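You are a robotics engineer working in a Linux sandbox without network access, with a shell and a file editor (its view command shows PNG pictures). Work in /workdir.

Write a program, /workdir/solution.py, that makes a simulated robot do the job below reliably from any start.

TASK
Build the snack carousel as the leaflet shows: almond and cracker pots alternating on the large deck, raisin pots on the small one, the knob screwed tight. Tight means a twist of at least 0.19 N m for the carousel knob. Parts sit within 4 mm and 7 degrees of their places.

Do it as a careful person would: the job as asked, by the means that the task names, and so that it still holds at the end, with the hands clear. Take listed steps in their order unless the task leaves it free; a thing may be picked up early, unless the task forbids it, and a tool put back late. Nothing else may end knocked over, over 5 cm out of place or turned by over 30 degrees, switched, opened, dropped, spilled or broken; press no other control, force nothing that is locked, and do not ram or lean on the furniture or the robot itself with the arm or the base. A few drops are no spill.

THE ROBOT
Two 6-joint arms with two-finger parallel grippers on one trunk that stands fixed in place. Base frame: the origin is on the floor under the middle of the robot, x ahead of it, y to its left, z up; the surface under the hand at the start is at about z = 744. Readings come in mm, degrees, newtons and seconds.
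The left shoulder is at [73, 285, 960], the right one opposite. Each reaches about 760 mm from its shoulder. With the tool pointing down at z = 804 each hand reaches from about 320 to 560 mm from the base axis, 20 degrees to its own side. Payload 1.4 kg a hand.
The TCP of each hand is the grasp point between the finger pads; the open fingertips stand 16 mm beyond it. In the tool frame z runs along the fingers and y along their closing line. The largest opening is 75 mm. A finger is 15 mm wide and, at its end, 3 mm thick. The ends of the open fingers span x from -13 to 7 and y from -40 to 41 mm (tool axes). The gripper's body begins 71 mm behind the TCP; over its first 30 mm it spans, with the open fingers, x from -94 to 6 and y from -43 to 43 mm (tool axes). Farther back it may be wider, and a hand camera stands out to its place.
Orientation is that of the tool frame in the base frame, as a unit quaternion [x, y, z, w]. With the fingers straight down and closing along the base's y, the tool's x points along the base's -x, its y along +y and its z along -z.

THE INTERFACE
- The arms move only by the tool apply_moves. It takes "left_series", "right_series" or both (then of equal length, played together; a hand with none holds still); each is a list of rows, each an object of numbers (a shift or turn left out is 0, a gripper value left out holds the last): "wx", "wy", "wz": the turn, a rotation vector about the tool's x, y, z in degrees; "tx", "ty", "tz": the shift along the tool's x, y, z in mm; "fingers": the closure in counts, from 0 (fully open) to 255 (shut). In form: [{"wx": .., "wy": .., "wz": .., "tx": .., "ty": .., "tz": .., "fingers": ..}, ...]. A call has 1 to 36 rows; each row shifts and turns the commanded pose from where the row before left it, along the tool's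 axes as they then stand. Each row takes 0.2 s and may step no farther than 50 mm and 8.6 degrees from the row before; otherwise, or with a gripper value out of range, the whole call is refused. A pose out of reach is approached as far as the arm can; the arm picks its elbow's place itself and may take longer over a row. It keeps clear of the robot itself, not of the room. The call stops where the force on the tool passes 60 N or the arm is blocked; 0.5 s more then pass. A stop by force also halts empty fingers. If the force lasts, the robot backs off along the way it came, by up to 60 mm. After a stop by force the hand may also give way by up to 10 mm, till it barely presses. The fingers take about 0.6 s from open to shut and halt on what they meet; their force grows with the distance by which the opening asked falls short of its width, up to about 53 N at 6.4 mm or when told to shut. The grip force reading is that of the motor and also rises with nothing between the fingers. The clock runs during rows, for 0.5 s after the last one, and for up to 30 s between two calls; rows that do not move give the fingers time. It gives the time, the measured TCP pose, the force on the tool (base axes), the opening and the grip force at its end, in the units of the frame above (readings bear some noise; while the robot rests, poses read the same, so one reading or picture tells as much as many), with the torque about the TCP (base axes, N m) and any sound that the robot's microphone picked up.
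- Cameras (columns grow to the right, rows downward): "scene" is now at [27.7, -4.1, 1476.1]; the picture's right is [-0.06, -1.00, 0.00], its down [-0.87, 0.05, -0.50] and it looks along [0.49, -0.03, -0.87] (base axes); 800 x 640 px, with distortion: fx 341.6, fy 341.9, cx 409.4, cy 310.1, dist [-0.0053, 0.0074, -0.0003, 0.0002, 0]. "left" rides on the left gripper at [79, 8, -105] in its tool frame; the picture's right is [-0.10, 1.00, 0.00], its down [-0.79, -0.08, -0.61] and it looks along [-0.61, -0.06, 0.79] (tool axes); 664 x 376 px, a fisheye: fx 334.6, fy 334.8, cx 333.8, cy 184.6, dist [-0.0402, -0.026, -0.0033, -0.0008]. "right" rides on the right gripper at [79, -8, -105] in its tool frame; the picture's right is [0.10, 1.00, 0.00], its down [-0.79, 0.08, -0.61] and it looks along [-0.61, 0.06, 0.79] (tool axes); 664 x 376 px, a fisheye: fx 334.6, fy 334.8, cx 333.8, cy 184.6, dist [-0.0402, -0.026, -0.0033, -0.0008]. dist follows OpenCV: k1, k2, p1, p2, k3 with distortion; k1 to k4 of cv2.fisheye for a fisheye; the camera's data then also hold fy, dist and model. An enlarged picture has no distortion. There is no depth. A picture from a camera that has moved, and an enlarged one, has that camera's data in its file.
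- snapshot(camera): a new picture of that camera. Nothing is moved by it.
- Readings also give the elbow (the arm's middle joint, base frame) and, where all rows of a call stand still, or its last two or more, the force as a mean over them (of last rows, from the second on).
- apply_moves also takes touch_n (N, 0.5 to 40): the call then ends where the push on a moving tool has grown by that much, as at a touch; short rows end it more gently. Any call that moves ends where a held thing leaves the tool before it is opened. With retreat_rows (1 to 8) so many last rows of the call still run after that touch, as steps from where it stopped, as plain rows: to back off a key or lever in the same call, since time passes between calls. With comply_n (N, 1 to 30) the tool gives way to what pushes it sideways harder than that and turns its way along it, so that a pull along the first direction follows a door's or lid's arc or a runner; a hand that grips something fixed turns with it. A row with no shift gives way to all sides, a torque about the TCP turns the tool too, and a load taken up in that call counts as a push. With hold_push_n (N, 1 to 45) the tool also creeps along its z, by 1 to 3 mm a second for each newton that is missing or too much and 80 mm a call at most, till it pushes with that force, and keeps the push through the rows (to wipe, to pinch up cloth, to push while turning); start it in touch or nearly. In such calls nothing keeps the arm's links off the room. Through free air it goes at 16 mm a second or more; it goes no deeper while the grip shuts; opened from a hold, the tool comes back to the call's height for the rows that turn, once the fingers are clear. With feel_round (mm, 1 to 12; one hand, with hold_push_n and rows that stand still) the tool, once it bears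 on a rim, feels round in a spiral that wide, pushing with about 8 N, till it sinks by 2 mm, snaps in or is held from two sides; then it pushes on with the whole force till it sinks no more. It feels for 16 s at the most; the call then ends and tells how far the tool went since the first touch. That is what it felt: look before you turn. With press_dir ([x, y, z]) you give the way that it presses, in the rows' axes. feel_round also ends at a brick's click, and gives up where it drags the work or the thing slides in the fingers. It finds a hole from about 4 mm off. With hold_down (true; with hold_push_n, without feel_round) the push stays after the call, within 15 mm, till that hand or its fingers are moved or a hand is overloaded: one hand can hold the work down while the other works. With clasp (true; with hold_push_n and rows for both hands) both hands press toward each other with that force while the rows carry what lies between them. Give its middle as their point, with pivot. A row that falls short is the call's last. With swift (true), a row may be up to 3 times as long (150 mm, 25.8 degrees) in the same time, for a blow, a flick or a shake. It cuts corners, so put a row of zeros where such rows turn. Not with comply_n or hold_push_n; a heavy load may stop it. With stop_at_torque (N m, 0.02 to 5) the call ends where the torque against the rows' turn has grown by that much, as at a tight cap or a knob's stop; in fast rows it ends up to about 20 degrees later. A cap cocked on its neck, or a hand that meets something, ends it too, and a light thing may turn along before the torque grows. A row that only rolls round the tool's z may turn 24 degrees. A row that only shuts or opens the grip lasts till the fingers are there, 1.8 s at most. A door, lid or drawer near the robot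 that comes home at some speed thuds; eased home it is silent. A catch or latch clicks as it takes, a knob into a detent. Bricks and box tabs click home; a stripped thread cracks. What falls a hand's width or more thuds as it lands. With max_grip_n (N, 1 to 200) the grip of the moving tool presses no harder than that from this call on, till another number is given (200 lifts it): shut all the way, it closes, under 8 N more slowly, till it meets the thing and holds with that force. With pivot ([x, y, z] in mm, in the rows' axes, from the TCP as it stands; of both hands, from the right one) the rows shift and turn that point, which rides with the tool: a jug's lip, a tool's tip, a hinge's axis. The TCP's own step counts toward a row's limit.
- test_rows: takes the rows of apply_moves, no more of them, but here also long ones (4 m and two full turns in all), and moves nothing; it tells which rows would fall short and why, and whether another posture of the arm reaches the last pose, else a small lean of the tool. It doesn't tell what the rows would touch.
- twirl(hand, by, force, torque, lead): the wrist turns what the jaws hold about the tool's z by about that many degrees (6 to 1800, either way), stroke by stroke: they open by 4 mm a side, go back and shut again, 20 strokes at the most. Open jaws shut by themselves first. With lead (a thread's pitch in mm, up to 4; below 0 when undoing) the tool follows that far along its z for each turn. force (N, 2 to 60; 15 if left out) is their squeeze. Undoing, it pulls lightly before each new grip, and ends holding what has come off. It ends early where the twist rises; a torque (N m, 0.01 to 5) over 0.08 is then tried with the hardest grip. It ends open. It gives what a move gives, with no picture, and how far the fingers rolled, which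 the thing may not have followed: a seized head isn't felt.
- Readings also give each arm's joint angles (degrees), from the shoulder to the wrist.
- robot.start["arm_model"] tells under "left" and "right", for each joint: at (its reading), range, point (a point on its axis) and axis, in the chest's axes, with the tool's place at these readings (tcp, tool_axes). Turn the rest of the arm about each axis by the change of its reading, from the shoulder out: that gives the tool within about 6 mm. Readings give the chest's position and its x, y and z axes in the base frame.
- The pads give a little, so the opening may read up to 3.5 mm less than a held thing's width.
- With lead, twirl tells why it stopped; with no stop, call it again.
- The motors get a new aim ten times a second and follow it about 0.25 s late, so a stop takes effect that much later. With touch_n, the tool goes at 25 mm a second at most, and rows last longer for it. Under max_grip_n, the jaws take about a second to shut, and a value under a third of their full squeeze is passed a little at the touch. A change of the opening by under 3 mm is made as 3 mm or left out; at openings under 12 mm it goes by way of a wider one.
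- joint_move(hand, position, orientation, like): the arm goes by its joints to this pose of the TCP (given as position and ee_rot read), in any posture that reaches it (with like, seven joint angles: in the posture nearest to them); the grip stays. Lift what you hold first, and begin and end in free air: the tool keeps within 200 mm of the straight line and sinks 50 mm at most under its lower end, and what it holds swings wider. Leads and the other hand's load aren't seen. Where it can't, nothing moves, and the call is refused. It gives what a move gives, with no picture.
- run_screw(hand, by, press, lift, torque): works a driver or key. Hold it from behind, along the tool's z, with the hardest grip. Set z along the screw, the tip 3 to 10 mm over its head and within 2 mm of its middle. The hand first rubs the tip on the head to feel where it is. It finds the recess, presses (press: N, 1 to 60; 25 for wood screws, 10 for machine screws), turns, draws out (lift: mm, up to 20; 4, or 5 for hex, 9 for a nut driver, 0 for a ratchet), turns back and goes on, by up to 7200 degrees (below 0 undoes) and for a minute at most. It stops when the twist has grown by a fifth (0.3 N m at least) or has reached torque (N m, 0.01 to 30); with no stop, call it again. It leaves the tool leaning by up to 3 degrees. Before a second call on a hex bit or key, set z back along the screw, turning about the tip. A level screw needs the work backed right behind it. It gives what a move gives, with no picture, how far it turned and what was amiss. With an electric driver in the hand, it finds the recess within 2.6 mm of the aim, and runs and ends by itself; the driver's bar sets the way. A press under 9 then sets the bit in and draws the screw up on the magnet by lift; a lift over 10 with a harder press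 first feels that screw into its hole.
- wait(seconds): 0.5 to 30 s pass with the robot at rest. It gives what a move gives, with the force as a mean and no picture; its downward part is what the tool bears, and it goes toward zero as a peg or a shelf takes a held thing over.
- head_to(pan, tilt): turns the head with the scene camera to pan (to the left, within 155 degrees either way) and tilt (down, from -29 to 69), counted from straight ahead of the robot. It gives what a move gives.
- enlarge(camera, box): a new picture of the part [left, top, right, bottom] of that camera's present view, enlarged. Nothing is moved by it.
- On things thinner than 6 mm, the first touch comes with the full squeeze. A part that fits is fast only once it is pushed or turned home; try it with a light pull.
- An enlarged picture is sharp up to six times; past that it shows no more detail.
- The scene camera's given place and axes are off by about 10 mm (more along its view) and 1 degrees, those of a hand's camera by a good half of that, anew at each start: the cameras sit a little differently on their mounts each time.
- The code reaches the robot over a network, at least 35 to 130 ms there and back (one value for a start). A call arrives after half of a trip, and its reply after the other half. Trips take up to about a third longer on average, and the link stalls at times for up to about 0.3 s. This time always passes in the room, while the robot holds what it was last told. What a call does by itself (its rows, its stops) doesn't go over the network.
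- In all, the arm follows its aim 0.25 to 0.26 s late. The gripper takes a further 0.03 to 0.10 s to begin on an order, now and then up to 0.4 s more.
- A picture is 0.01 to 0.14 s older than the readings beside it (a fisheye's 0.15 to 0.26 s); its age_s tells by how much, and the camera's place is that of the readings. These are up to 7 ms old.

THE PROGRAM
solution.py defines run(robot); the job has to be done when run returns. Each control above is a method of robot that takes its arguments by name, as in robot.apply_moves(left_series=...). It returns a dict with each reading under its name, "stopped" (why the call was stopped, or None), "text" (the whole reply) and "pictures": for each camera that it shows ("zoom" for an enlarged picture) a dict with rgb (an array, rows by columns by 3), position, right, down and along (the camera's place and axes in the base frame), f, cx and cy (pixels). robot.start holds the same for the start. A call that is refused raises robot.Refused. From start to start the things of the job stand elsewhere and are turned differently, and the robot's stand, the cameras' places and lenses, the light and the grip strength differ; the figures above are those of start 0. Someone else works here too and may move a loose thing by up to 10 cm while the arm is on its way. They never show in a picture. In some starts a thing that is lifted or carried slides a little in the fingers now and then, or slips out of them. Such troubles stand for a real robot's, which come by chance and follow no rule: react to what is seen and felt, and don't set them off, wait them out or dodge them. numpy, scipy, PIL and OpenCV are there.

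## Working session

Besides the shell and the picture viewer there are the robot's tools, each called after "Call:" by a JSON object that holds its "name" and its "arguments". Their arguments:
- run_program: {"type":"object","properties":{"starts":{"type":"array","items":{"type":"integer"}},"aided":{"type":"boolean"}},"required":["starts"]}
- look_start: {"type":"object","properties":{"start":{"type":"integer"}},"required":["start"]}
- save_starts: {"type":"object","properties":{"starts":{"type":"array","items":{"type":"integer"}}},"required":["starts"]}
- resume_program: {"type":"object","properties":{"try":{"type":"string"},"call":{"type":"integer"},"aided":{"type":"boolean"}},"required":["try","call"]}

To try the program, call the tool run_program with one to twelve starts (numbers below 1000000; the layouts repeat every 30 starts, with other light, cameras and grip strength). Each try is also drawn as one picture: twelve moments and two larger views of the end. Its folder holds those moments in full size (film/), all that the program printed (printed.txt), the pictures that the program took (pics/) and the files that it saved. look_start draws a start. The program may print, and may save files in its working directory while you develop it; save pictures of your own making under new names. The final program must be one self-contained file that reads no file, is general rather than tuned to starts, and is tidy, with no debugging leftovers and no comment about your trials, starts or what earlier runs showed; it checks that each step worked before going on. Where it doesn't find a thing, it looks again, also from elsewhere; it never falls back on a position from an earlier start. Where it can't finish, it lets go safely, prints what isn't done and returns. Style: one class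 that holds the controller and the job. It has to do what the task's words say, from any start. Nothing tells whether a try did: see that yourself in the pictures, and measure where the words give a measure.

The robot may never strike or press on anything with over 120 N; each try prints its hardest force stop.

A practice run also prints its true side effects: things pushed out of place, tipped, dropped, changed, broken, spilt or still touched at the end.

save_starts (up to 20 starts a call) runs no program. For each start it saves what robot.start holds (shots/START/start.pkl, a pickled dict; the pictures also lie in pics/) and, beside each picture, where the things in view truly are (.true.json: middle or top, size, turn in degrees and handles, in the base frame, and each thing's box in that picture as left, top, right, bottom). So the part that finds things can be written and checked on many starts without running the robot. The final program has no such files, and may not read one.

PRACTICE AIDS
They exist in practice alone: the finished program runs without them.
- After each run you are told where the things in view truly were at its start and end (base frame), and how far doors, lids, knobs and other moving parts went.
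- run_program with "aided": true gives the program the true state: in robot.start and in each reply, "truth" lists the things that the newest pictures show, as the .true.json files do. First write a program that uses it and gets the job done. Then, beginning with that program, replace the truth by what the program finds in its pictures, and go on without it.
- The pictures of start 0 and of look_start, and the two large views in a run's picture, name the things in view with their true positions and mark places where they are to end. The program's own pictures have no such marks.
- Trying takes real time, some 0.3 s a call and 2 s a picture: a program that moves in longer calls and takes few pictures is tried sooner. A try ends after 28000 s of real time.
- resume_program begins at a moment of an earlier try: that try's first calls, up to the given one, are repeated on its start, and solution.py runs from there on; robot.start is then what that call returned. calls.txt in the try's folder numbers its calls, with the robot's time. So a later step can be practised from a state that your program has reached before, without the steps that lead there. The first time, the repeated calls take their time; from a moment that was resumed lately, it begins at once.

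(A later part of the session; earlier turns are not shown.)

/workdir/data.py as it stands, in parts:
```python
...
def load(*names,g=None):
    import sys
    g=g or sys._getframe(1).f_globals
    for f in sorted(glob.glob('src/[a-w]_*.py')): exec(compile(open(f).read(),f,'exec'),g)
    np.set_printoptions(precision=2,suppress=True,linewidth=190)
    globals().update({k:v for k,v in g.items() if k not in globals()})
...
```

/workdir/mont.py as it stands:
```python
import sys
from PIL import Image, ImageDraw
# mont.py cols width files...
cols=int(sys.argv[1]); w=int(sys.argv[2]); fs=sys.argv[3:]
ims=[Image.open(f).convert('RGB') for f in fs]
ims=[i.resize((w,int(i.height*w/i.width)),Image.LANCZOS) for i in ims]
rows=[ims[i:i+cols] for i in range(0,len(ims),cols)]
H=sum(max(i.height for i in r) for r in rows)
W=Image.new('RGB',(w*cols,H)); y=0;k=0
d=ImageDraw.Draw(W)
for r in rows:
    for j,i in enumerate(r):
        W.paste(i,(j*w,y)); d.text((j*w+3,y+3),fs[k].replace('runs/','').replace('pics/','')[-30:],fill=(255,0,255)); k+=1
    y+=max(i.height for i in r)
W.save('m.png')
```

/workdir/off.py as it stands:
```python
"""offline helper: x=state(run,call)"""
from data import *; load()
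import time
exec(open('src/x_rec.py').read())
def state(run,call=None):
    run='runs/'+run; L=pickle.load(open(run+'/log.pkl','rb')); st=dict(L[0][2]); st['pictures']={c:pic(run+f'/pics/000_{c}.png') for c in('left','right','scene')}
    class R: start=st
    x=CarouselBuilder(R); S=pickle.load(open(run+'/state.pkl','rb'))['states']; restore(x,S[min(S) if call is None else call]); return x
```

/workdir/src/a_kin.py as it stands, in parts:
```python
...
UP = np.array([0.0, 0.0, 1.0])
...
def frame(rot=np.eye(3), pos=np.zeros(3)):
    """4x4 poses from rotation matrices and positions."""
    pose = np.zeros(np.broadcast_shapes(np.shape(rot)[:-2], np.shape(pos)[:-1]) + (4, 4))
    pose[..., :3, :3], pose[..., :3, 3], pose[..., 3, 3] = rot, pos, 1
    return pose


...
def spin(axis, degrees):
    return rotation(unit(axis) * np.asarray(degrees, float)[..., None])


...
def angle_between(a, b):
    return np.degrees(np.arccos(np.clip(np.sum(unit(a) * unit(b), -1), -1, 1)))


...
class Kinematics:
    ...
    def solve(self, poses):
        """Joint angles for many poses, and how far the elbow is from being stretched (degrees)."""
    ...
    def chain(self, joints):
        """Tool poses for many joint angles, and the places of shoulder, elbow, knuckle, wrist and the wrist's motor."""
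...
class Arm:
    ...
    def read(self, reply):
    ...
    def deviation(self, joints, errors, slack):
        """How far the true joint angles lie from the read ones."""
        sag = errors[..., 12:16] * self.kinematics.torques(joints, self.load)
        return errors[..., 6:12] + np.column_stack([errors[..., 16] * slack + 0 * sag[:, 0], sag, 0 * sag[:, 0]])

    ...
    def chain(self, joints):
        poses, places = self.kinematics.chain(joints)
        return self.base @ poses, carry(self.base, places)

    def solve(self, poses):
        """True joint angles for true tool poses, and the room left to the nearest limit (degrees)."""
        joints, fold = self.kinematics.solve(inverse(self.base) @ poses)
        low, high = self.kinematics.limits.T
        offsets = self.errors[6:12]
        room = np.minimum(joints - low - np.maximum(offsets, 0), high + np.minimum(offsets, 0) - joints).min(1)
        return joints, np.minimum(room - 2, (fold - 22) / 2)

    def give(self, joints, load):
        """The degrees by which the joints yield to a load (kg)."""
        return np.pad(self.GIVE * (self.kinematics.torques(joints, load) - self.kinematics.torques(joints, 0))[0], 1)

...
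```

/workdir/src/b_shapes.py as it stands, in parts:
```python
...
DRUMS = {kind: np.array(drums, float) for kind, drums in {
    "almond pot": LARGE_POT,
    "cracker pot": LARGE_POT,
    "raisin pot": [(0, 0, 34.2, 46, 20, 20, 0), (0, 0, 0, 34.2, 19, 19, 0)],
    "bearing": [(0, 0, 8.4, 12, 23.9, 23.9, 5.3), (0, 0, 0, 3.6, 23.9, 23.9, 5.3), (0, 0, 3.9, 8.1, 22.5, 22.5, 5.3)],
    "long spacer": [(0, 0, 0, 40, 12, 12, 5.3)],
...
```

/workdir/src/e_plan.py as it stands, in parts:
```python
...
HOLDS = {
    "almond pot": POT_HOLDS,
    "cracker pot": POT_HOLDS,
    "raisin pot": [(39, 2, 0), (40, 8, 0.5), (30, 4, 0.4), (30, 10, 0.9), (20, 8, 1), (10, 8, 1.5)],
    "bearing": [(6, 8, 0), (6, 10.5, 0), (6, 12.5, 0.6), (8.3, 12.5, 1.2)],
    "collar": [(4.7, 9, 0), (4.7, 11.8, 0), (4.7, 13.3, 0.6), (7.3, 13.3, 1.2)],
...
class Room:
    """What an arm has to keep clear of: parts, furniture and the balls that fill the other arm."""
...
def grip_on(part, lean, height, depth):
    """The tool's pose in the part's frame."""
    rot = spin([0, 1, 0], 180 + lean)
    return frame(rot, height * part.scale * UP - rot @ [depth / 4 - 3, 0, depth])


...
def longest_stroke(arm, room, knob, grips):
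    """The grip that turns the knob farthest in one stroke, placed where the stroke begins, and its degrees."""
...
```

Call:
{"name": "run_program", "arguments": {"starts": [171,40]}}

```text
start 171: the program ran to its end; ended at 4973 s after 2402 calls; force stops 0; side effects: none; picture: runs/031_start171/film.png
truly, at the start (base frame, mm): thrust bearing middle [346.0, -172.0, 762.0], turned -108.0 degrees; large deck middle [438.0, 205.0, 775.0], turned -20.0 degrees; almond pot middle [554.0, -206.0, 784.0], turned -179.0 degrees; cracker pot middle [513.0, -136.0, 777.0], turned -87.0 degrees; almond pot middle [290.0, -290.0, 781.0], turned -109.0 degrees; cracker pot middle [542.0, -334.0, 781.0], turned 116.0 degrees; almond pot middle [454.0, -297.0, 785.0], turned -158.0 degrees; cracker pot middle [421.0, -183.0, 785.0], turned 167.0 degrees; long spacer middle [539.0, -256.0, 767.0], turned -122.0 degrees; small deck middle [525.0, 452.0, 773.0], turned -86.0 degrees; raisin pot middle [441.0, -519.0, 779.0], turned -36.0 degrees; raisin pot middle [401.0, -394.0, 779.0], turned -17.0 degrees; raisin pot middle [369.0, -509.0, 779.0], turned -28.0 degrees; short spacer middle [391.0, -324.0, 765.0], turned 179.0 degrees; brass collar middle [324.0, -441.0, 761.0], turned 84.0 degrees; carousel knob middle [487.0, -432.0, 776.0], turned 174.0 degrees
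truly, at the end (base frame, mm): large deck middle [330.0, -133.0, 799.0], turned -110.0 degrees; almond pot middle [342.0, -201.0, 817.0], turned -88.0 degrees; cracker pot middle [317.0, -65.0, 817.0], turned -15.0 degrees; almond pot middle [383.0, -88.0, 817.0], turned 130.0 degrees; cracker pot middle [277.0, -177.0, 817.0], turned 163.0 degrees; almond pot middle [264.0, -110.0, 817.0], turned 150.0 degrees; cracker pot middle [395.0, -156.0, 817.0], turned 112.0 degrees; small deck middle [330.0, -132.0, 873.0], turned 75.0 degrees; raisin pot middle [294.0, -168.0, 886.0], turned 128.0 degrees; raisin pot middle [317.0, -84.0, 886.0], turned -13.0 degrees; raisin pot middle [376.0, -141.0, 886.0], turned 57.0 degrees; short spacer middle [330.0, -133.0, 898.0], turned -85.0 degrees; brass collar middle [330.0, -133.0, 911.0], turned -27.0 degrees; carousel knob middle [330.0, -133.0, 937.0], turned -97.0 degrees; jar board middle [396.0, -422.0, 756.0], turned -99.0 degrees
  lifted 24.6 None [-2.8 -0.6 -2.5]
Not done: screw the knob tight
                                                                                                                                                                                                                                                                                                                                                                                                                                                                                                                                                                                                                                                                                                                                                                                                                                                                                                                                                                                                                                                                                                                                                                                                                                                                                                                                                                                     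                                                                                                                                                                                                                                                                                                                                                                                                                                                                                                                                                                                                                                                                                                                                                                                                                                                                                                                                                                                                                                                                                                           
END t 4972.5 real 13299 cpu 798

start 40: the program ran to its end; ended at 1932 s after 1068 calls; force stops 0; side effects: none; picture: runs/031_start40/film.png
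truly, at the start (base frame, mm): thrust bearing middle [507.0, -177.0, 750.0], turned -40.0 degrees; large deck middle [559.0, 173.0, 762.0], turned 176.0 degrees; almond pot middle [666.0, -142.0, 769.0], turned -49.0 degrees; cracker pot middle [564.0, -395.0, 773.0], turned 36.0 degrees; almond pot middle [657.0, -419.0, 773.0], turned 120.0 degrees; cracker pot middle [657.0, -344.0, 773.0], turned 80.0 degrees; almond pot middle [482.0, -99.0, 764.0], turned -12.0 degrees; cracker pot middle [587.0, -194.0, 773.0], turned -160.0 degrees; long spacer middle [500.0, -384.0, 763.0], turned 156.0 degrees; small deck middle [600.0, 453.0, 761.0], turned -154.0 degrees; raisin pot middle [698.0, -555.0, 757.0], turned -50.0 degrees; raisin pot middle [574.0, -296.0, 766.0], turned 156.0 degrees; raisin pot middle [442.0, -457.0, 754.0], turned -90.0 degrees; short spacer middle [520.0, -318.0, 753.0], turned -65.0 degrees; brass collar middle [484.0, -511.0, 747.0], turned 170.0 degrees; carousel knob middle [547.0, -497.0, 763.0], turned 68.0 degrees
truly, at the end (base frame, mm): large deck middle [599.0, -30.0, 786.0], turned 126.0 degrees; almond pot middle [545.0, -69.0, 804.0], turned -174.0 degrees; cracker pot middle [606.0, -97.0, 804.0], turned 149.0 degrees; almond pot middle [592.0, 36.0, 804.0], turned -138.0 degrees; cracker pot middle [538.0, -3.0, 804.0], turned 140.0 degrees; small deck middle [598.0, -29.0, 859.0], turned 2.0 degrees; raisin pot middle [555.0, -7.0, 873.0], turned 31.0 degrees; raisin pot middle [638.0, -4.0, 873.0], turned -61.0 degrees; raisin pot middle [601.0, -76.0, 873.0], turned 26.0 degrees; short spacer middle [598.0, -29.0, 884.0], turned 45.0 degrees; brass collar middle [599.0, -29.0, 897.0], turned -149.0 degrees;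 carousel knob middle [599.0, -30.0, 923.0], turned -58.0 degrees
1.8 -0.4 -1. ] gap 1.4
The carousel is built and its knob is tight.
                                                                                                                                                                                                                                                                                                                                                                                                                                                                                                                                                                                                                                                                                                                                                                                                                                                                                                                                                                                                                                                                                                                                                                                                                                                                                                                                                                                                                                                                                                                                                                                                                                                                                                                                                                                                                                                                                                                                                                                                                                                                                                                                                                                                                                                                                                                                                          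                                                                                                                                      
END t 1931.7 real 2844 cpu 213
```

```bash
cd /workdir; for s in 40 171; do echo == $s; grep -E "Trouble|lifted|on post|first|sank|strokes " runs/031_start$s/printed.txt | cut -c1-140 | head -50; done; grep -n -A48 -m1 "strokes " runs/031_start171/printed.txt | cut -c1-190
```

```text
== 40
Trouble (large deck): INJECTED insert
   lifted 22.5 large deck [ 5.5 -3.5 -0.3]
Trouble (large deck): INJECTED slide_down
   lifted 25.2 large deck [-1.8  0.8 -3.1]
Trouble (large deck): the large deck did not stay where it was set down
   lifted 23.9 None [ 0.5  0.7 -1.6]
Trouble (pot): INJECTED turn_deck
   lifted 22.0 cracker pot [-0.5 -0.2 -2.2]
Trouble (small deck): INJECTED slide_down
   lifted 28.1 small deck [ 0.6 -0.9 -0.9]
Trouble (collar): INJECTED slide_down
   lifted 20.2 collar [ 2.  0. -1.]
Trouble (knob): INJECTED insert
   lifted 23.6 knob [-1.2 -0.4 -0.9]
   first 37.49882536182294 75.0
   sank [ 5.5 -3.5 -0.2] [-0.2  0.   0.1] [-1.5 -2.4 -2.3]
Trouble (knob): INJECTED threaded knob
   lifted 2.5 knob [ 3.4  1.8 -5.5]
  on post knob 0.8927448266213457
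   strokes right 112.5 70.00000000000001
== 171
Trouble (large deck): INJECTED insert
   lifted 22.9 large deck [ 1.8 -3.  -1.3]
Trouble (large deck): INJECTED slide_down
   lifted 26.3 large deck [ 0.4 -1.9 -2.7]
Trouble (pot): INJECTED turn_deck
   lifted 23.3 cracker pot [ 2.2  3.  -2.3]
Trouble (small deck): INJECTED slide_down
   lifted 24.7 small deck [-1.   1.2 -3.1]
Trouble (collar): INJECTED slide_down
   lifted 24.7 collar [-5.3 -2.  -1.9]
Trouble (knob): INJECTED insert
   lifted 25.1 knob [-1.3 -1.4 -0.7]
   first 67.49779613424528 142.5
   sank [ 1.1 -0.6 -1. ] [-0.  -0.1  0.1] [-1.7 -1.9 -1.4]
Trouble (knob): INJECTED threaded knob
   lifted 2.6 knob [ -4.7  -5.1 -14. ]
  on post knob 0.5201807101153711
  on post knob 0.5201807100089384
  on post knob 0.5201807100090462
Trouble (knob): no knob is in sight
   lifted 23.2 None [-1.6 -0.7 -0.4]
  on post knob 0.8672371162944971
   strokes right 150.0 9.999999999999975
Trouble (knob): the knob does not get tight
   lifted 25.9 None [-5.9 -2.4 -4.5]
   strokes right 150.0 4.999999999999992
Trouble (tightening): the knob does not get tight
   lifted 24.9 None [-1.2 -0.7 -0.7]
   strokes right 150.0 0.0
Trouble (tightening): the knob does not get tight
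   lifted 25.4 None [-2.2 -0.1 -1. ]
   strokes right 150.0 0.0
Trouble (tightening): the knob does not get tight
   lifted 23.8 None [-0.8 -0.9 -0.6]
   strokes right 150.0 0.0
Trouble (tightening): the knob does not get tight
   lifted 24.6 None [-2.8 -0.6 -2.5]
381:   strokes right 150.0 9.999999999999975
382-   knob 829 0.83 [ 0.1 -0.6  0.1] gap 8.3
383-   knob 832 0.86 [-0.1  0.2 -0.1] gap 8.2
384-   knob 835 0.82 [-0.4  0.9  0.2] gap 8.3
385-   stroke gap 8.3 turned 150 [ 1.4 -0.2 -2.2 -0.2  0.2  0. ] [  8. -38.   8.] [-1.7 -0.2  5.5] 35.6
386-   knob 844 0.77 [-0.   0.3 -0. ] gap 7.7
387-   stroke gap 7.7 turned 150 [-0.1  0.2 -0.6 -0.5 -0.1  0.5] [-14.  73.   6.] [3.  0.6 9.5] 35.6
388-   stroke gap 7.1 turned 150 [-0.9 -0.3 -1.6 -0.4  0.1  0.7] [ 6. 17.  6.] [-0.7 -0.6  5.6] 35.8
389-   knob 859 0.85 [-1.9  0.3  0.2] gap 6.6
390-   knob 862 0.82 [-0.4  0.   0.1] gap 6.7
391-   stroke gap 6.7 turned 150 [ 0.8 -0.7 -1.  -0.6  0.2  0.4] [  1. -31.   9.] [-1.6 -0.5  7.5] 35.6
392-   knob 870 0.80 [-1.5 -0.9  0. ] gap 6.1
393-   !! call 874 stopped in row 23 (right hand): the torque grew by the amount asked; the commanded pose is [219.7, 350.6, 1174.0] [489.8, -145.8, 953.4] 1875.8
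394-      wrench 8 [-2.  4.  5.  6.  9.  5.  5.  6.] [ 0.7 -1.2 -1.2 -0.6 -0.   0.5]
395-   stroke gap 6.1 turned 149 [ 0.7 -1.2 -1.2 -0.6 -0.   0.5] [-7. 18.  6.] [1.7 0.4 7.6] 35.6
396-   stroke gap 5.5 turned 150 [-0.8 -0.4  0.4 -0.4  0.1  0.1] [ 4. 10.  8.] [-3.6 -1.3  6.4] 35.8
397-   knob 894 0.87 [-1.8  0.6  0.3] gap 5.2
398-   knob 897 0.82 [-0.5  0.   0.1] gap 5.3
399-   stroke gap 5.3 turned 150 [ 0.8 -0.6 -0.1 -0.4 -0.   0.3] [1. 6. 6.] [3.2 0.4 9.6] 35.4
400-   knob 905 0.80 [-1.4 -0.2  0.1] gap 4.7
401-   !! call 909 stopped in row 6 (right hand): the torque grew by the amount asked; the commanded pose is  [219.7, 350.6, 1174.0] [488.0, -147.5, 955.2] 1937.0
402-      wrench 8 [4. 9. 3. 5. 5. 3. 7. 2.] [ 0.8  0.6  0.   0.  -0.1  0.3]
403-   stroke gap 4.7 turned 32 [ 0.8  0.6  0.   0.  -0.1  0.3] [13. 10.  2.] [ 1.2 -0.6  7. ] 35.6
404-   !! call 926 stopped in row 12 (right hand): the torque grew by the amount asked; the commanded pose is [219.7, 350.6, 1174.0] [488.5, -148.1, 953.7] 1957.6
405-      wrench 12 [7. 2. 3. 1. 5. 6. 3. 2.] [ 1.2  0.6 -1.6  0.1 -0.2  0.4]
406-   stroke gap 4.6 turned 54 [ 1.2  0.6 -1.6  0.1 -0.2  0.4] [ 7. 16.  2.] [-0.9 -0.4  8.5] 35.6
407-   knob 940 0.90 [ 0.6 -0.3  0.3] gap 4.6
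408-   knob 943 0.81 [-0.   0.1 -0.1] gap 4.6
409-   stroke gap 4.6 turned 150 [-0.6  0.3 -1.  -0.8  0.2  0.4] [  2. -33.   6.] [-6.2 -1.5  5.1] 35.8
410-   knob 953 0.82 [-1.8  0.1  0.1] gap 4.1
411-   stroke gap 4.1 turned 150 [ 1.9 -0.6 -1.5 -0.4  0.   0.1] [-2. 19.  3.] [1.3 1.1 9.4] 35.7
412-   stroke gap 3.5 turned 150 [ 0.9  0.8 -1.1 -0.   0.3  0. ] [ 17. -43.   6.] [-3.8 -1.8  4.6] 35.6
413-   knob 969 0.87 [-0.   0.7  0.2] gap 3.1
414-   knob 972 0.77 [-0.7  0.7  0.1] gap 3.1
415-   stroke gap 3.1 turned 150 [ 0.9 -0.7 -0.8 -0.2  0.1  0.5] [-3. -1.  5.] [-0.5  0.1  8.4] 35.8
416-   knob 982 0.80 [-0.8  0.4 -0. ] gap 2.5
417-   stroke gap 2.5 turned 150 [-1.3  0.6 -1.2 -0.5  0.   0.6] [-1. 14.  3.] [-1.2 -0.9  8.5] 35.7
418-   !! call 994 stopped in row 19 (right hand): the torque grew by the amount asked; the commanded pose is [219.8, 350.3, 1174.0] [483.0, -142.0, 949.3] 2114.1
419-      wrench 16 [18. 20. 27. 30. 23. 21. 22. 22.] [ 0.3  1.2 -3.   0.1 -0.3  1.7]
420-   stroke gap 1.9 turned 83 [ 0.3  1.2 -3.   0.1 -0.3  1.7] [-5. 24. 22.] [ 0.   1.8 15.9] 35.6
421-   knob 1008 0.90 [-1.9  0.6 -0.1] gap 1.5
422-   knob 1011 0.84 [-0.6  0.   0.2] gap 1.7
423-   stroke gap 1.7 turned 150 [-1.1 -0.8 -1.  -0.5  0.2  0.8] [-1.  1. 17.] [-0.9 -1.2  7.2] 35.8
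424-   knob 1021 0.83 [-2.1  0.   0.5] gap 1.5
425-   !! call 1025 stopped in row 4 (right hand): the torque grew by the amount asked; the commanded pose is  [219.8, 350.3, 1174.0] [482.0, -144.9, 951.4] 2165.8
426-      wrench 20 [13. 25. 23. 17. 22. 21. 24. 30.] [ 1.3  2.  -1.6  0.2 -0.   1.6]
427-   stroke gap 1.5 turned 20 [ 1.3  2.  -1.6  0.2 -0.   1.6] [ 5. 10. 30.] [-2.3 -2.  16.3] 35.6
428-   !! call 1042 stopped in row 6 (right hand): the torque grew by the amount asked; the commanded pose is  [219.8, 350.3, 1174.0] [479.2, -144.0, 951.1] 2186.2
429-      wrench 8 [18. 14. 17. 17. 17. 16. 23. 21.] [ 0.3  1.3 -0.4  0.1 -0.2  1. ]
```

View /workdir/runs/031_start171/film.png

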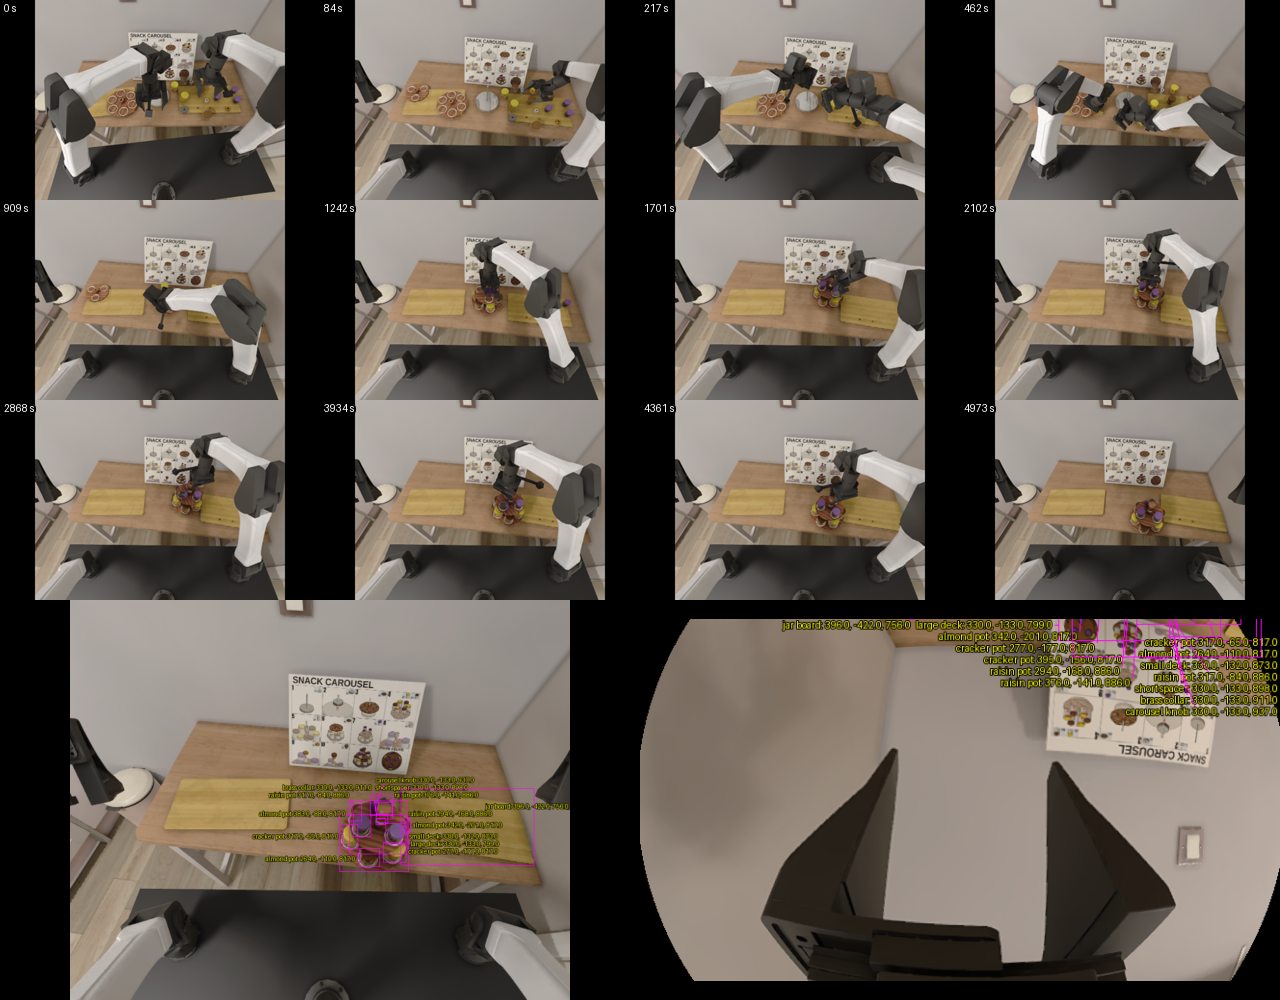

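```bash
cd /workdir && export OMP_NUM_THREADS=1 OPENBLAS_NUM_THREADS=1; grep -n -B16 -A32 "INJECTED threaded" runs/031_start171/printed.txt | cut -c1-150; python3 - <<'E'
import re,numpy as np,glob
for f in sorted(glob.glob('runs/02[789]_*/printed.txt')+glob.glob('runs/031*/printed.txt')):
    t=open(f).read(); W={}
    lean=re.findall(r'strokes (\w+) (\S+) (\d+)',t)
    rows=re.findall(r'wrench (\d+) \[([^\]]*)\][^\n]*\n\s+stroke gap (\S+) turned (\S+) \[[^\]]*\] \[[^\]]*\] \[([^\]]*)\]',t)
    free=[float(m.split()[2]) for m in re.findall(r'stroke gap [4-9]\S+ turned \S+ \[[^\]]*\] \[([^\]]*)\]',t)]
    if len(rows)>12:
        for p,v,g,_,F in rows:
            if float(g)<2.4: W.setdefault(int(p),[]).append((np.mean([float(x) for x in v.split()][2:] or [np.nan]),float(F.split()[2])))
        print(f[5:17],lean,'free %.0f'%np.mean(free),{p:(np.nanmean(v,0).round(1),len(v)) for p,v in sorted(W.items())})
    else: print(f[5:17],lean,'free %.0f'%np.mean(free),' | '.join('%s g%s: %s'%(p,g,' '.join(v.replace('.','').split())) for p,v,g,_,F in rows))
E
```

```text
303-   see 714 + raisin pot 0.76/0.93 [ 0.3 -0.   0.1] 
304-   see 717 + raisin pot 0.73/0.93 [-0.  -0.8 -0. ] 
305-   see 711 + foot 0.49/0.10 [-0.4 -0.2  0.5] 
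306-   hold 714+0.81/0.6 717+0.65/0.5 711+0.86/0.6 [-0.9  0.4  0.1] [ 0.2 -0.  -0.1]
307-   peck [-3.4  4.4] [-0.6  6.4 -0.3]
308-Trouble (knob): INJECTED insert
309-STEP knob 1 call 722 t 1508.9
310-   lifted 25.1 knob [-1.3 -1.4 -0.7]
311-   see 731 + raisin pot 0.78/0.93 [-0.1  0.2 -0.1] 
312-   see 734 + raisin pot 0.75/0.93 [ 0.1 -0.5  0. ] 
313-   see 728 + foot 0.49/0.10 [-0.2 -0.4 -0.1] 
314-   hold 731+0.78/0.5 734+0.74/0.5 728+0.85/0.6 [ 0.1  0.1 -0.4] [ 0.1 -0.1  0. ]
315-   peck [-3.4  4.4] [1.4 8.5 0.1]
316-   peck [-0.5 -0.3] [ 0.4  0.5 -4. ]
317-   first 67.49779613424528 142.5
318-   sank [ 1.1 -0.6 -1. ] [-0.  -0.1  0.1] [-1.7 -1.9 -1.4]
319:Trouble (knob): INJECTED threaded knob
320-STEP knob 2 call 743 t 1545.4
321-   lifted 2.6 knob [ -4.7  -5.1 -14. ]
322-   turned by 60 0.2700788596650795 0.7065885782415672
323-   see 754 + foot 0.36/0.11 [0.3 0.2 0.2] 
324-   see 757 - foot 0.31/0.13 [ 0. -0. -0.] low 0.19 raisin pot
325-   see 760 + foot 0.00/0.00 [11.2  1.9 -0.7] 
326-   see 763 + raisin pot 0.56/0.94 [-0.3  2.3  0.7] low 0.35 raisin pot
327-   see 766 + foot 0.36/0.11 [1.2 0.7 0.2] low 0.52 raisin pot
328-  on post knob 0.5201807101153711
329-  find knob 
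330-  find knob 0.69/180
331-  find knob 
332-  find knob 
333-  find knob 0.69/180
334-  find knob 
335-  find knob 
336-  find knob 0.69/180 0.76/180 0.67/0 0.70/0 0.76/180 0.76/180
337-  find knob 0.61/180
338-   see 769 - small deck 0.00/0.00 [0. 0. 0.] 
339-   see 772 - small deck 0.26/0.31 [-0. -0.  0.] low 0.12 raisin pot
340-   see 775 - small deck 0.00/0.00 [0. 0. 0.] 
341-   see 778 - small deck 0.21/0.18 [ 0.  0. -0.] 
342-   see 781 - small deck 0.14/0.18 [-0. -0. -0.] 
343-   see 784 - small deck 0.19/0.25 [ 0. -0. -0.] 
344-   see 787 - small deck 0.00/0.00 [0. 0. 0.] 
345-   see 790 - small deck 0.08/0.14 [0. 0. 0.] 
346-  on post knob 0.5201807100089384
347-  find knob 
348-  find knob 0.68/180
349-  find knob 
350-  find knob 
351-  find knob 0.68/180
027_start121 [] free nan 
027_start122 [('right', '135.0', '50')] free 4 8 g2.8: 28 22 32 36 32 41 41 38
027_start123 [('left', '127.5', '45')] free 3 8 g3.5: 16 16 26 20 22 31 31 36
027_start124 [('right', '135.0', '45')] free 6 8 g2.6: 23 30 30 35 29 43 54
027_start127 [('right', '135.0', '54')] free 4 8 g3.2: 26 29 33 38 26 37 38 40
027_start139 [('right', '142.5', '50')] free 4 8 g3.8: 77 64
027_start140 [('left', '135.0', '60')] free 6 8 g4.2: 18 27 29 22 25 26 28 29 | 8 g4.0: 22 24 26 28 35 33 23 25
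027_start143 [('left', '142.5', '29')] free 3 8 g3.5: 23 20 28 27 34 34 35 27
028_start121 [('right', '135.0', '50')] free 5 8 g2.6: 20 24 22 29 29 36 32 30
028_start128 [('left', '127.5', '50')] free 3 8 g3.3: 18 24 19 35 28 39 27 27
028_start129 [('right', '135.0', '50')] free 4 8 g3.4: 29 29 29 26 35 40 38 42
028_start131 [('left', '127.5', '54')] free 2 8 g3.8: 37 22 23 37 39 17 30 43
028_start132 [('right', '150.0', '29')] free 3 8 g3.0: 15 19 19 25 28 31 23 33 | 8 g2.5: 36 48 41
028_start133 [('left', '135.0', '60')] free 2 8 g3.4: 25 29 29 29 39 19 34 44
028_start134 [('left', '150.0', '34'), ('left', '150.0', '40'), ('left', '150.0', '40'), ('left', '150.0', '40')] free 4 8 g2.9: 25 26 29 35 35 28 40 44
028_start135 [('right', '150.0', '29')] free 6 8 g2.2: 21 22 32 30 36 38 32 40
029_start137 [('left', '142.5', '45')] free 3 8 g3.9: 38 31 30 32 57
029_start138 [('left', '150.0', '34')] free 2 8 g2.7: 21 26 30 27 29 50 29 42
029_start141 [('right', '150.0', '29')] free 5 8 g2.6: 20 23 31 23 25 27 31 39
029_start144 [('right', '135.0', '65')] free 2 8 g3.5: 24 22 29 24 37 22 29 11 | 8 g2.6: 38 44 40 27 30 30 35 36
029_start145 [('left', '127.5', '65'), ('left', '120.0', '60')] free 2 8 g2.8: 22 25 26 26 28 41 66
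029_start147 [('right', '142.5', '40')] free 5 8 g2.6: 21 22 21 22 33 27 33 34
029_start148 [('left', '142.5', '25')] free 4 8 g2.2: 29 24 28 28 30 31 39 -10
029_start149 [('right', '150.0', '9')] free 5 8 g2.8: 18 23 26 29 29 34 40 31
031_start171 [('right', '150.0', '9'), ('right', '150.0', '4'), ('right', '150.0', '0'), ('right', '150.0', '0'), ('right', '150.0', '0')] free 6 {8: (array([18.6,  7.6]), 18), 12: (array([20.2, 12.3]), 6), 16: (array([23.6, 15. ]), 6), 20: (array([24.6, 17.1]), 6)}
031_start40/ [('right', '112.5', '70')] free 6 8 g2.4: 22 27 29 19 31 21 38 29
numpy/_core/fromnumeric.py:3860: RuntimeWarning: Mean of empty slice.
  return _methods._mean(a, axis=axis, dtype=dtype,
numpy/_core/_methods.py:144: RuntimeWarning: invalid value encountered in scalar divide
  ret = ret.dtype.type(ret / rcount)
```

```bash
cd /workdir && export OMP_NUM_THREADS=1 OPENBLAS_NUM_THREADS=1; cat > t.py <<'E'
from off import *
import glob
for r in sorted(glob.glob('runs/02[789]_*')+glob.glob('runs/031_start40')):
    S=pickle.load(open(r+'/state.pkl','rb'))['states']; x=state(r[5:],max(S)); scene=x.scene; knob=scene.stack[-1]
    if knob.kind!='knob': continue
    room=Room([p for p in scene.parts if p is not knob],scene.furniture); knob.pose=frame(pos=knob.pose[:3,3]+5*UP)
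    grips=np.array([grip_on(knob,lean,*HOLDS['knob'][0][:2]) for lean in range(-70,31,5)])
    arm,(grip,deg)=max(((a,longest_stroke(a,room,knob,grips)) for a in x.arms),key=lambda w:w[1][1])
    out=[]
    for t in (0,deg/2-24,deg/2,deg/2+24,deg):
        tool=frame(spin(UP,-t),knob.pose[:3,3]-5*UP)@grip; j=arm.solve(tool[None])[0]; most=0
        for p in range(41):
            arm.load=-p/9.81; q=(j-arm.deviation(j,arm.errors,0))[0]-arm.give(j,arm.load); L=arm.kinematics.limits
            bad=np.flatnonzero((q<L[:,0]+.5)|(q>L[:,1]-.5))
            if len(bad): break
            most=p
        out.append('%d%s'%(most,bad))
    arm.load=-2/9.81;q0=(j-arm.deviation(j,arm.errors,0))[0]-arm.give(j,arm.load); arm.load=0; q1=(j-arm.deviation(j,arm.errors,0))[0]; P=arm.kinematics.chain(np.array([q0,q1]))[0]
    print(r[5:],arm.side,deg,'lean %.0f'%angle_between(grip[:3,2],-UP),out,'mm/N',(P[0]-P[1])[:3,3]/2)
print(DRUMS['knob'],DRUMS['foot'],DRUMS['collar'])
E
python3 t.py; grep -n "STEP None\|STEP knob" runs/031_start171/printed.txt runs/031_start40/printed.txt runs/027_start140/printed.txt runs/027_start139/printed.txt runs/029_start147/printed.txt| head -20; ls -d runs/021*; grep -h -A12 "strokes" runs/021*/printed.txt | grep -i -E "left the tool|Trouble" | head
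```

```text
027_start122 left 127.5 lean 60 ['40[]', '40[]', '40[]', '40[]', '40[]'] mm/N [-1.   2.1 -6.4]
027_start123 left 127.5 lean 50 ['40[]', '40[]', '40[]', '40[]', '40[]'] mm/N [-1.4  1.9 -5.8]
027_start124 right 135.0 lean 45 ['40[]', '40[]', '40[]', '40[]', '40[]'] mm/N [-1.9 -0.1 -5.2]
027_start127 right 135.0 lean 55 ['40[]', '40[]', '40[]', '40[]', '40[]'] mm/N [-2.1  0.3 -5.7]
027_start139 right 142.5 lean 45 ['40[]', '40[]', '40[]', '40[]', '40[]'] mm/N [-1.9  0.3 -4.7]
027_start140 left 135.0 lean 55 ['40[]', '40[]', '40[]', '40[]', '40[]'] mm/N [-0.9  1.8 -5.6]
027_start143 left 142.5 lean 30 ['40[]', '40[]', '40[]', '40[]', '40[]'] mm/N [-0.9  1.2 -3.9]
028_start121 right 135.0 lean 50 ['40[]', '40[]', '40[]', '40[]', '40[]'] mm/N [-2.1 -0.  -5.3]
028_start128 left 127.5 lean 50 ['40[]', '40[]', '40[]', '40[]', '40[]'] mm/N [-1.2  1.8 -5.7]
028_start129 right 135.0 lean 50 ['40[]', '40[]', '40[]', '40[]', '40[]'] mm/N [-2.  -0.  -5.2]
028_start131 left 127.5 lean 55 ['40[]', '40[]', '40[]', '40[]', '40[]'] mm/N [-0.6  1.9 -6. ]
028_start132 right 150.0 lean 30 ['40[]', '40[]', '40[]', '40[]', '40[]'] mm/N [-1.2  0.1 -3.7]
028_start133 left 135.0 lean 60 ['40[]', '40[]', '40[]', '40[]', '40[]'] mm/N [-0.7  2.  -6.1]
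028_start134 left 150.0 lean 35 ['40[]', '40[]', '40[]', '40[]', '40[]'] mm/N [-0.4  1.3 -3.9]
028_start135 right 150.0 lean 30 ['40[]', '40[]', '40[]', '40[]', '40[]'] mm/N [-1.4  0.  -3.8]
029_start137 left 142.5 lean 45 ['40[]', '40[]', '40[]', '40[]', '40[]'] mm/N [-0.3  1.8 -4.6]
029_start138 left 150.0 lean 35 ['40[]', '40[]', '40[]', '40[]', '40[]'] mm/N [-0.3  1.4 -3.9]
029_start141 right 150.0 lean 35 ['40[]', '40[]', '40[]', '40[]', '40[]'] mm/N [-1.4  0.1 -4.1]
029_start144 right 135.0 lean 60 ['40[]', '40[]', '40[]', '40[]', '40[]'] mm/N [-1.9  0.3 -6.1]
029_start145 left 120.0 lean 60 ['40[]', '40[]', '40[]', '40[]', '40[]'] mm/N [-1.1  1.9 -6.7]
029_start147 right 142.5 lean 40 ['40[]', '40[]', '40[]', '40[]', '40[]'] mm/N [-1.9  0.2 -4.7]
029_start148 left 142.5 lean 30 ['40[]', '40[]', '40[]', '40[]', '40[]'] mm/N [-0.6  1.3 -4.1]
029_start149 right 150.0 lean 10 ['40[]', '40[]', '40[]', '40[]', '40[]'] mm/N [-0.4 -0.5 -3.1]
031_start40 right 112.5 lean 70 ['40[]', '40[]', '40[]', '40[]', '40[]'] mm/N [-2.2 -0.3 -8. ]
[[ 0.   0.  19.5 34.  19.  19.   0. ]
 [ 0.   0.  34.  40.  19.  13.   0. ]
 [ 0.   0.  14.  19.5 12.5 19.   0. ]
 [ 0.   0.   0.  14.  11.  11.   4.3]] [[  0.    0.    0.   20.   75.   75.    0. ]
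 [  0.    0.   20.  172.    5.    5.    0. ]
 [  0.    0.  172.  186.    3.8   3.8   0. ]] [[ 0.   0.   0.   9.4 14.3 14.3  5.3]]
runs/031_start171/printed.txt:299:STEP knob 0 call 699 t 1468.1
runs/031_start171/printed.txt:309:STEP knob 1 call 722 t 1508.9
runs/031_start171/printed.txt:320:STEP knob 2 call 743 t 1545.4
runs/031_start171/printed.txt:371:STEP knob 3 call 804 t 1702.1
runs/031_start171/printed.txt:457:STEP None 4 call 1171 t 2346.2
runs/031_start171/printed.txt:523:STEP None 5 call 1462 t 2986.8
runs/031_start171/printed.txt:593:STEP None 6 call 1771 t 3668.4
runs/031_start171/printed.txt:665:STEP None 7 call 2089 t 4318.0
runs/031_start40/printed.txt:339:STEP knob 0 call 808 t 1451.3
runs/031_start40/printed.txt:349:STEP knob 1 call 832 t 1494.0
runs/031_start40/printed.txt:361:STEP knob 2 call 861 t 1535.1
runs/027_start140/printed.txt:327:STEP knob 0 call 782 t 1493.0
runs/027_start140/printed.txt:339:STEP None 0 call 814 t 1552.4
runs/027_start139/printed.txt:244:STEP knob 0 call 570 t 1123.8
runs/027_start139/printed.txt:250:STEP knob 1 call 579 t 1142.3
runs/027_start139/printed.txt:270:STEP None 0 call 629 t 1228.6
runs/029_start147/printed.txt:263:STEP knob 0 call 599 t 1204.6
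runs/029_start147/printed.txt:275:STEP None 0 call 629 t 1263.8
runs/021_start60
runs/021_start66
runs/021_start70
runs/021_start76
runs/021_start80
runs/021_start83
runs/021_start86
Trouble (tightening): the knob is not on the post
```

```bash
cd /workdir && export OMP_NUM_THREADS=1 OPENBLAS_NUM_THREADS=1; sed -n 429,456p runs/031_start171/printed.txt | cut -c1-130 | grep -v '!!'; cat show.py; python3 - <<'E'
import pickle,glob,os
L=pickle.load(open('runs/031_start171/log.pkl','rb'))
idx=[i for i,l in enumerate(L) if i and l[2]['pictures']]
fs=sorted([f for f in glob.glob('runs/031_start171/pics/*.png') if not os.path.basename(f).startswith('000')],key=lambda f:int(os.path.basename(f).split('_')[0]))
print(len(idx),len(fs))
m=dict(zip(idx,fs)); sel=[m[i] for i in (943,953,972,982,1011,1021) if i in m]; print(sel)
os.system('python3 mont.py 3 440 '+' '.join(sel))
E
```

```text
      wrench 8 [18. 14. 17. 17. 17. 16. 23. 21.] [ 0.3  1.3 -0.4  0.1 -0.2  1. ]
   stroke gap 1.5 turned 30 [ 0.3  1.3 -0.4  0.1 -0.2  1. ] [ 1.  6. 21.] [1.  0.  8.3] 35.1
   knob 1056 0.85 [-0.2  0.6  0.3] gap 1.6
   knob 1059 0.85 [-0.2  1.1  0.2] gap 1.8
      wrench 8 [12. 16. 17. 12. 14. 18. 10. 21.] [ 1.   0.1  0.4  0.1 -0.5  1.5]
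   stroke gap 1.8 turned 65 [ 1.   0.1  0.4  0.1 -0.5  1.5] [-20.   0.  21.] [0.9 1.8 7. ] 35.7
   knob 1078 0.86 [1.  0.6 0.1] gap 1.6
      wrench 12 [23. 23. 19. 27. 17. 30. 27. 23.] [ 0.6  0.4 -0.4 -0.1 -0.2  1.4]
   stroke gap 1.6 turned 107 [ 0.6  0.4 -0.4 -0.1 -0.2  1.4] [-11.  17.  23.] [ 1.3  0.8 12.7] 35.4
      wrench 16 [28. 31. 24. 31. 25. 22. 24. 26.] [ 0.1  1.4 -0.1  0.1 -0.2  1.3]
   stroke gap 1.2 turned 21 [ 0.1  1.4 -0.1  0.1 -0.2  1.3] [ 3. 15. 26.] [-1.1 -0.9 14. ] 35.6
   knob 1113 0.83 [-0.2  1.8  0.6] gap 1.7
   knob 1116 0.83 [-0.3  0.6  0.2] gap 1.9
      wrench 20 [20. 23. 25. 28. 35. 28. 22. 27.] [ 0.   1.5  0.2 -0.1 -0.2  1.7]
   stroke gap 1.9 turned 123 [ 0.   1.5  0.2 -0.1 -0.2  1.7] [ 4. 17. 27.] [-1.1 -1.3 20.7] 35.8
   knob 1135 0.82 [-1.9  1.2  0.4] gap 1.8
      wrench 8 [17. 23. 17. 16. 23. 20. 17. 19.] [-0.5  0.1  0.7 -0.2  0.   1. ]
   stroke gap 1.8 turned 20 [-0.5  0.1  0.7 -0.2  0.   1. ] [ 0. 28. 19.] [2.4 1.5 9.7] 35.4
      wrench 8 [24. 18. 20. 12. 24. 13. 10. 24.] [ 0.  -0.4  2.1 -0.1 -0.3  1.2]
   stroke gap 1.7 turned 39 [ 0.  -0.4  2.1 -0.1 -0.3  1.2] [ 7.  8. 24.] [-1.4 -1.   7.3] 35.4
   knob 1170 0.86 [1.1 1.  0.3] gap 1.8
Trouble (knob): the knob does not get tight
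"""show.py RUN n1 n2 ... : pictures of those calls with the believed outlines -> m.png"""
import sys; from data import *; load()
run=sys.argv[1]; run=run if run.startswith('runs') else glob.glob('runs/%s*'%run)[0]
L=pickle.load(open(run+'/log.pkl','rb')); S=pickle.load(open(run+'/state.pkl','rb')); F=pics(run)
ns=[i for i,(n,k,r) in enumerate(L) if i and r['pictures']]; F=dict(zip(ns[::-1],F[::-1]))
ims=[]
for n in map(int,sys.argv[2:]):
    v=View(pic(F[n])); im=v.rgb.copy()
    if n in S['views']:
        v.pose=S['views'][n][0]; v.blocked=np.unpackbits(S["views"][n][2])[:v.blocked.size].reshape(v.blocked.shape); im=draw(v,[Part(*p) for p in S['views'][n][1]]); im[v.blocked>0,0]+=25
    k=664/max(im.shape[:2]); im=cv2.resize(im,None,fx=k,fy=k,interpolation=cv2.INTER_AREA)
    cv2.putText(im,str(n),(5,20),0,.7,(255,255,0),2); ims.append(im)
tile(ims,min(len(ims),2 if len(ims)<7 else 3))
322 322
['runs/031_start171/pics/1001_right.png', 'runs/031_start171/pics/1012_right.png', 'runs/031_start171/pics/1031_right.png', 'runs/031_start171/pics/1041_right.png', 'runs/031_start171/pics/1071_right.png', 'runs/031_start171/pics/1081_right.png']
```

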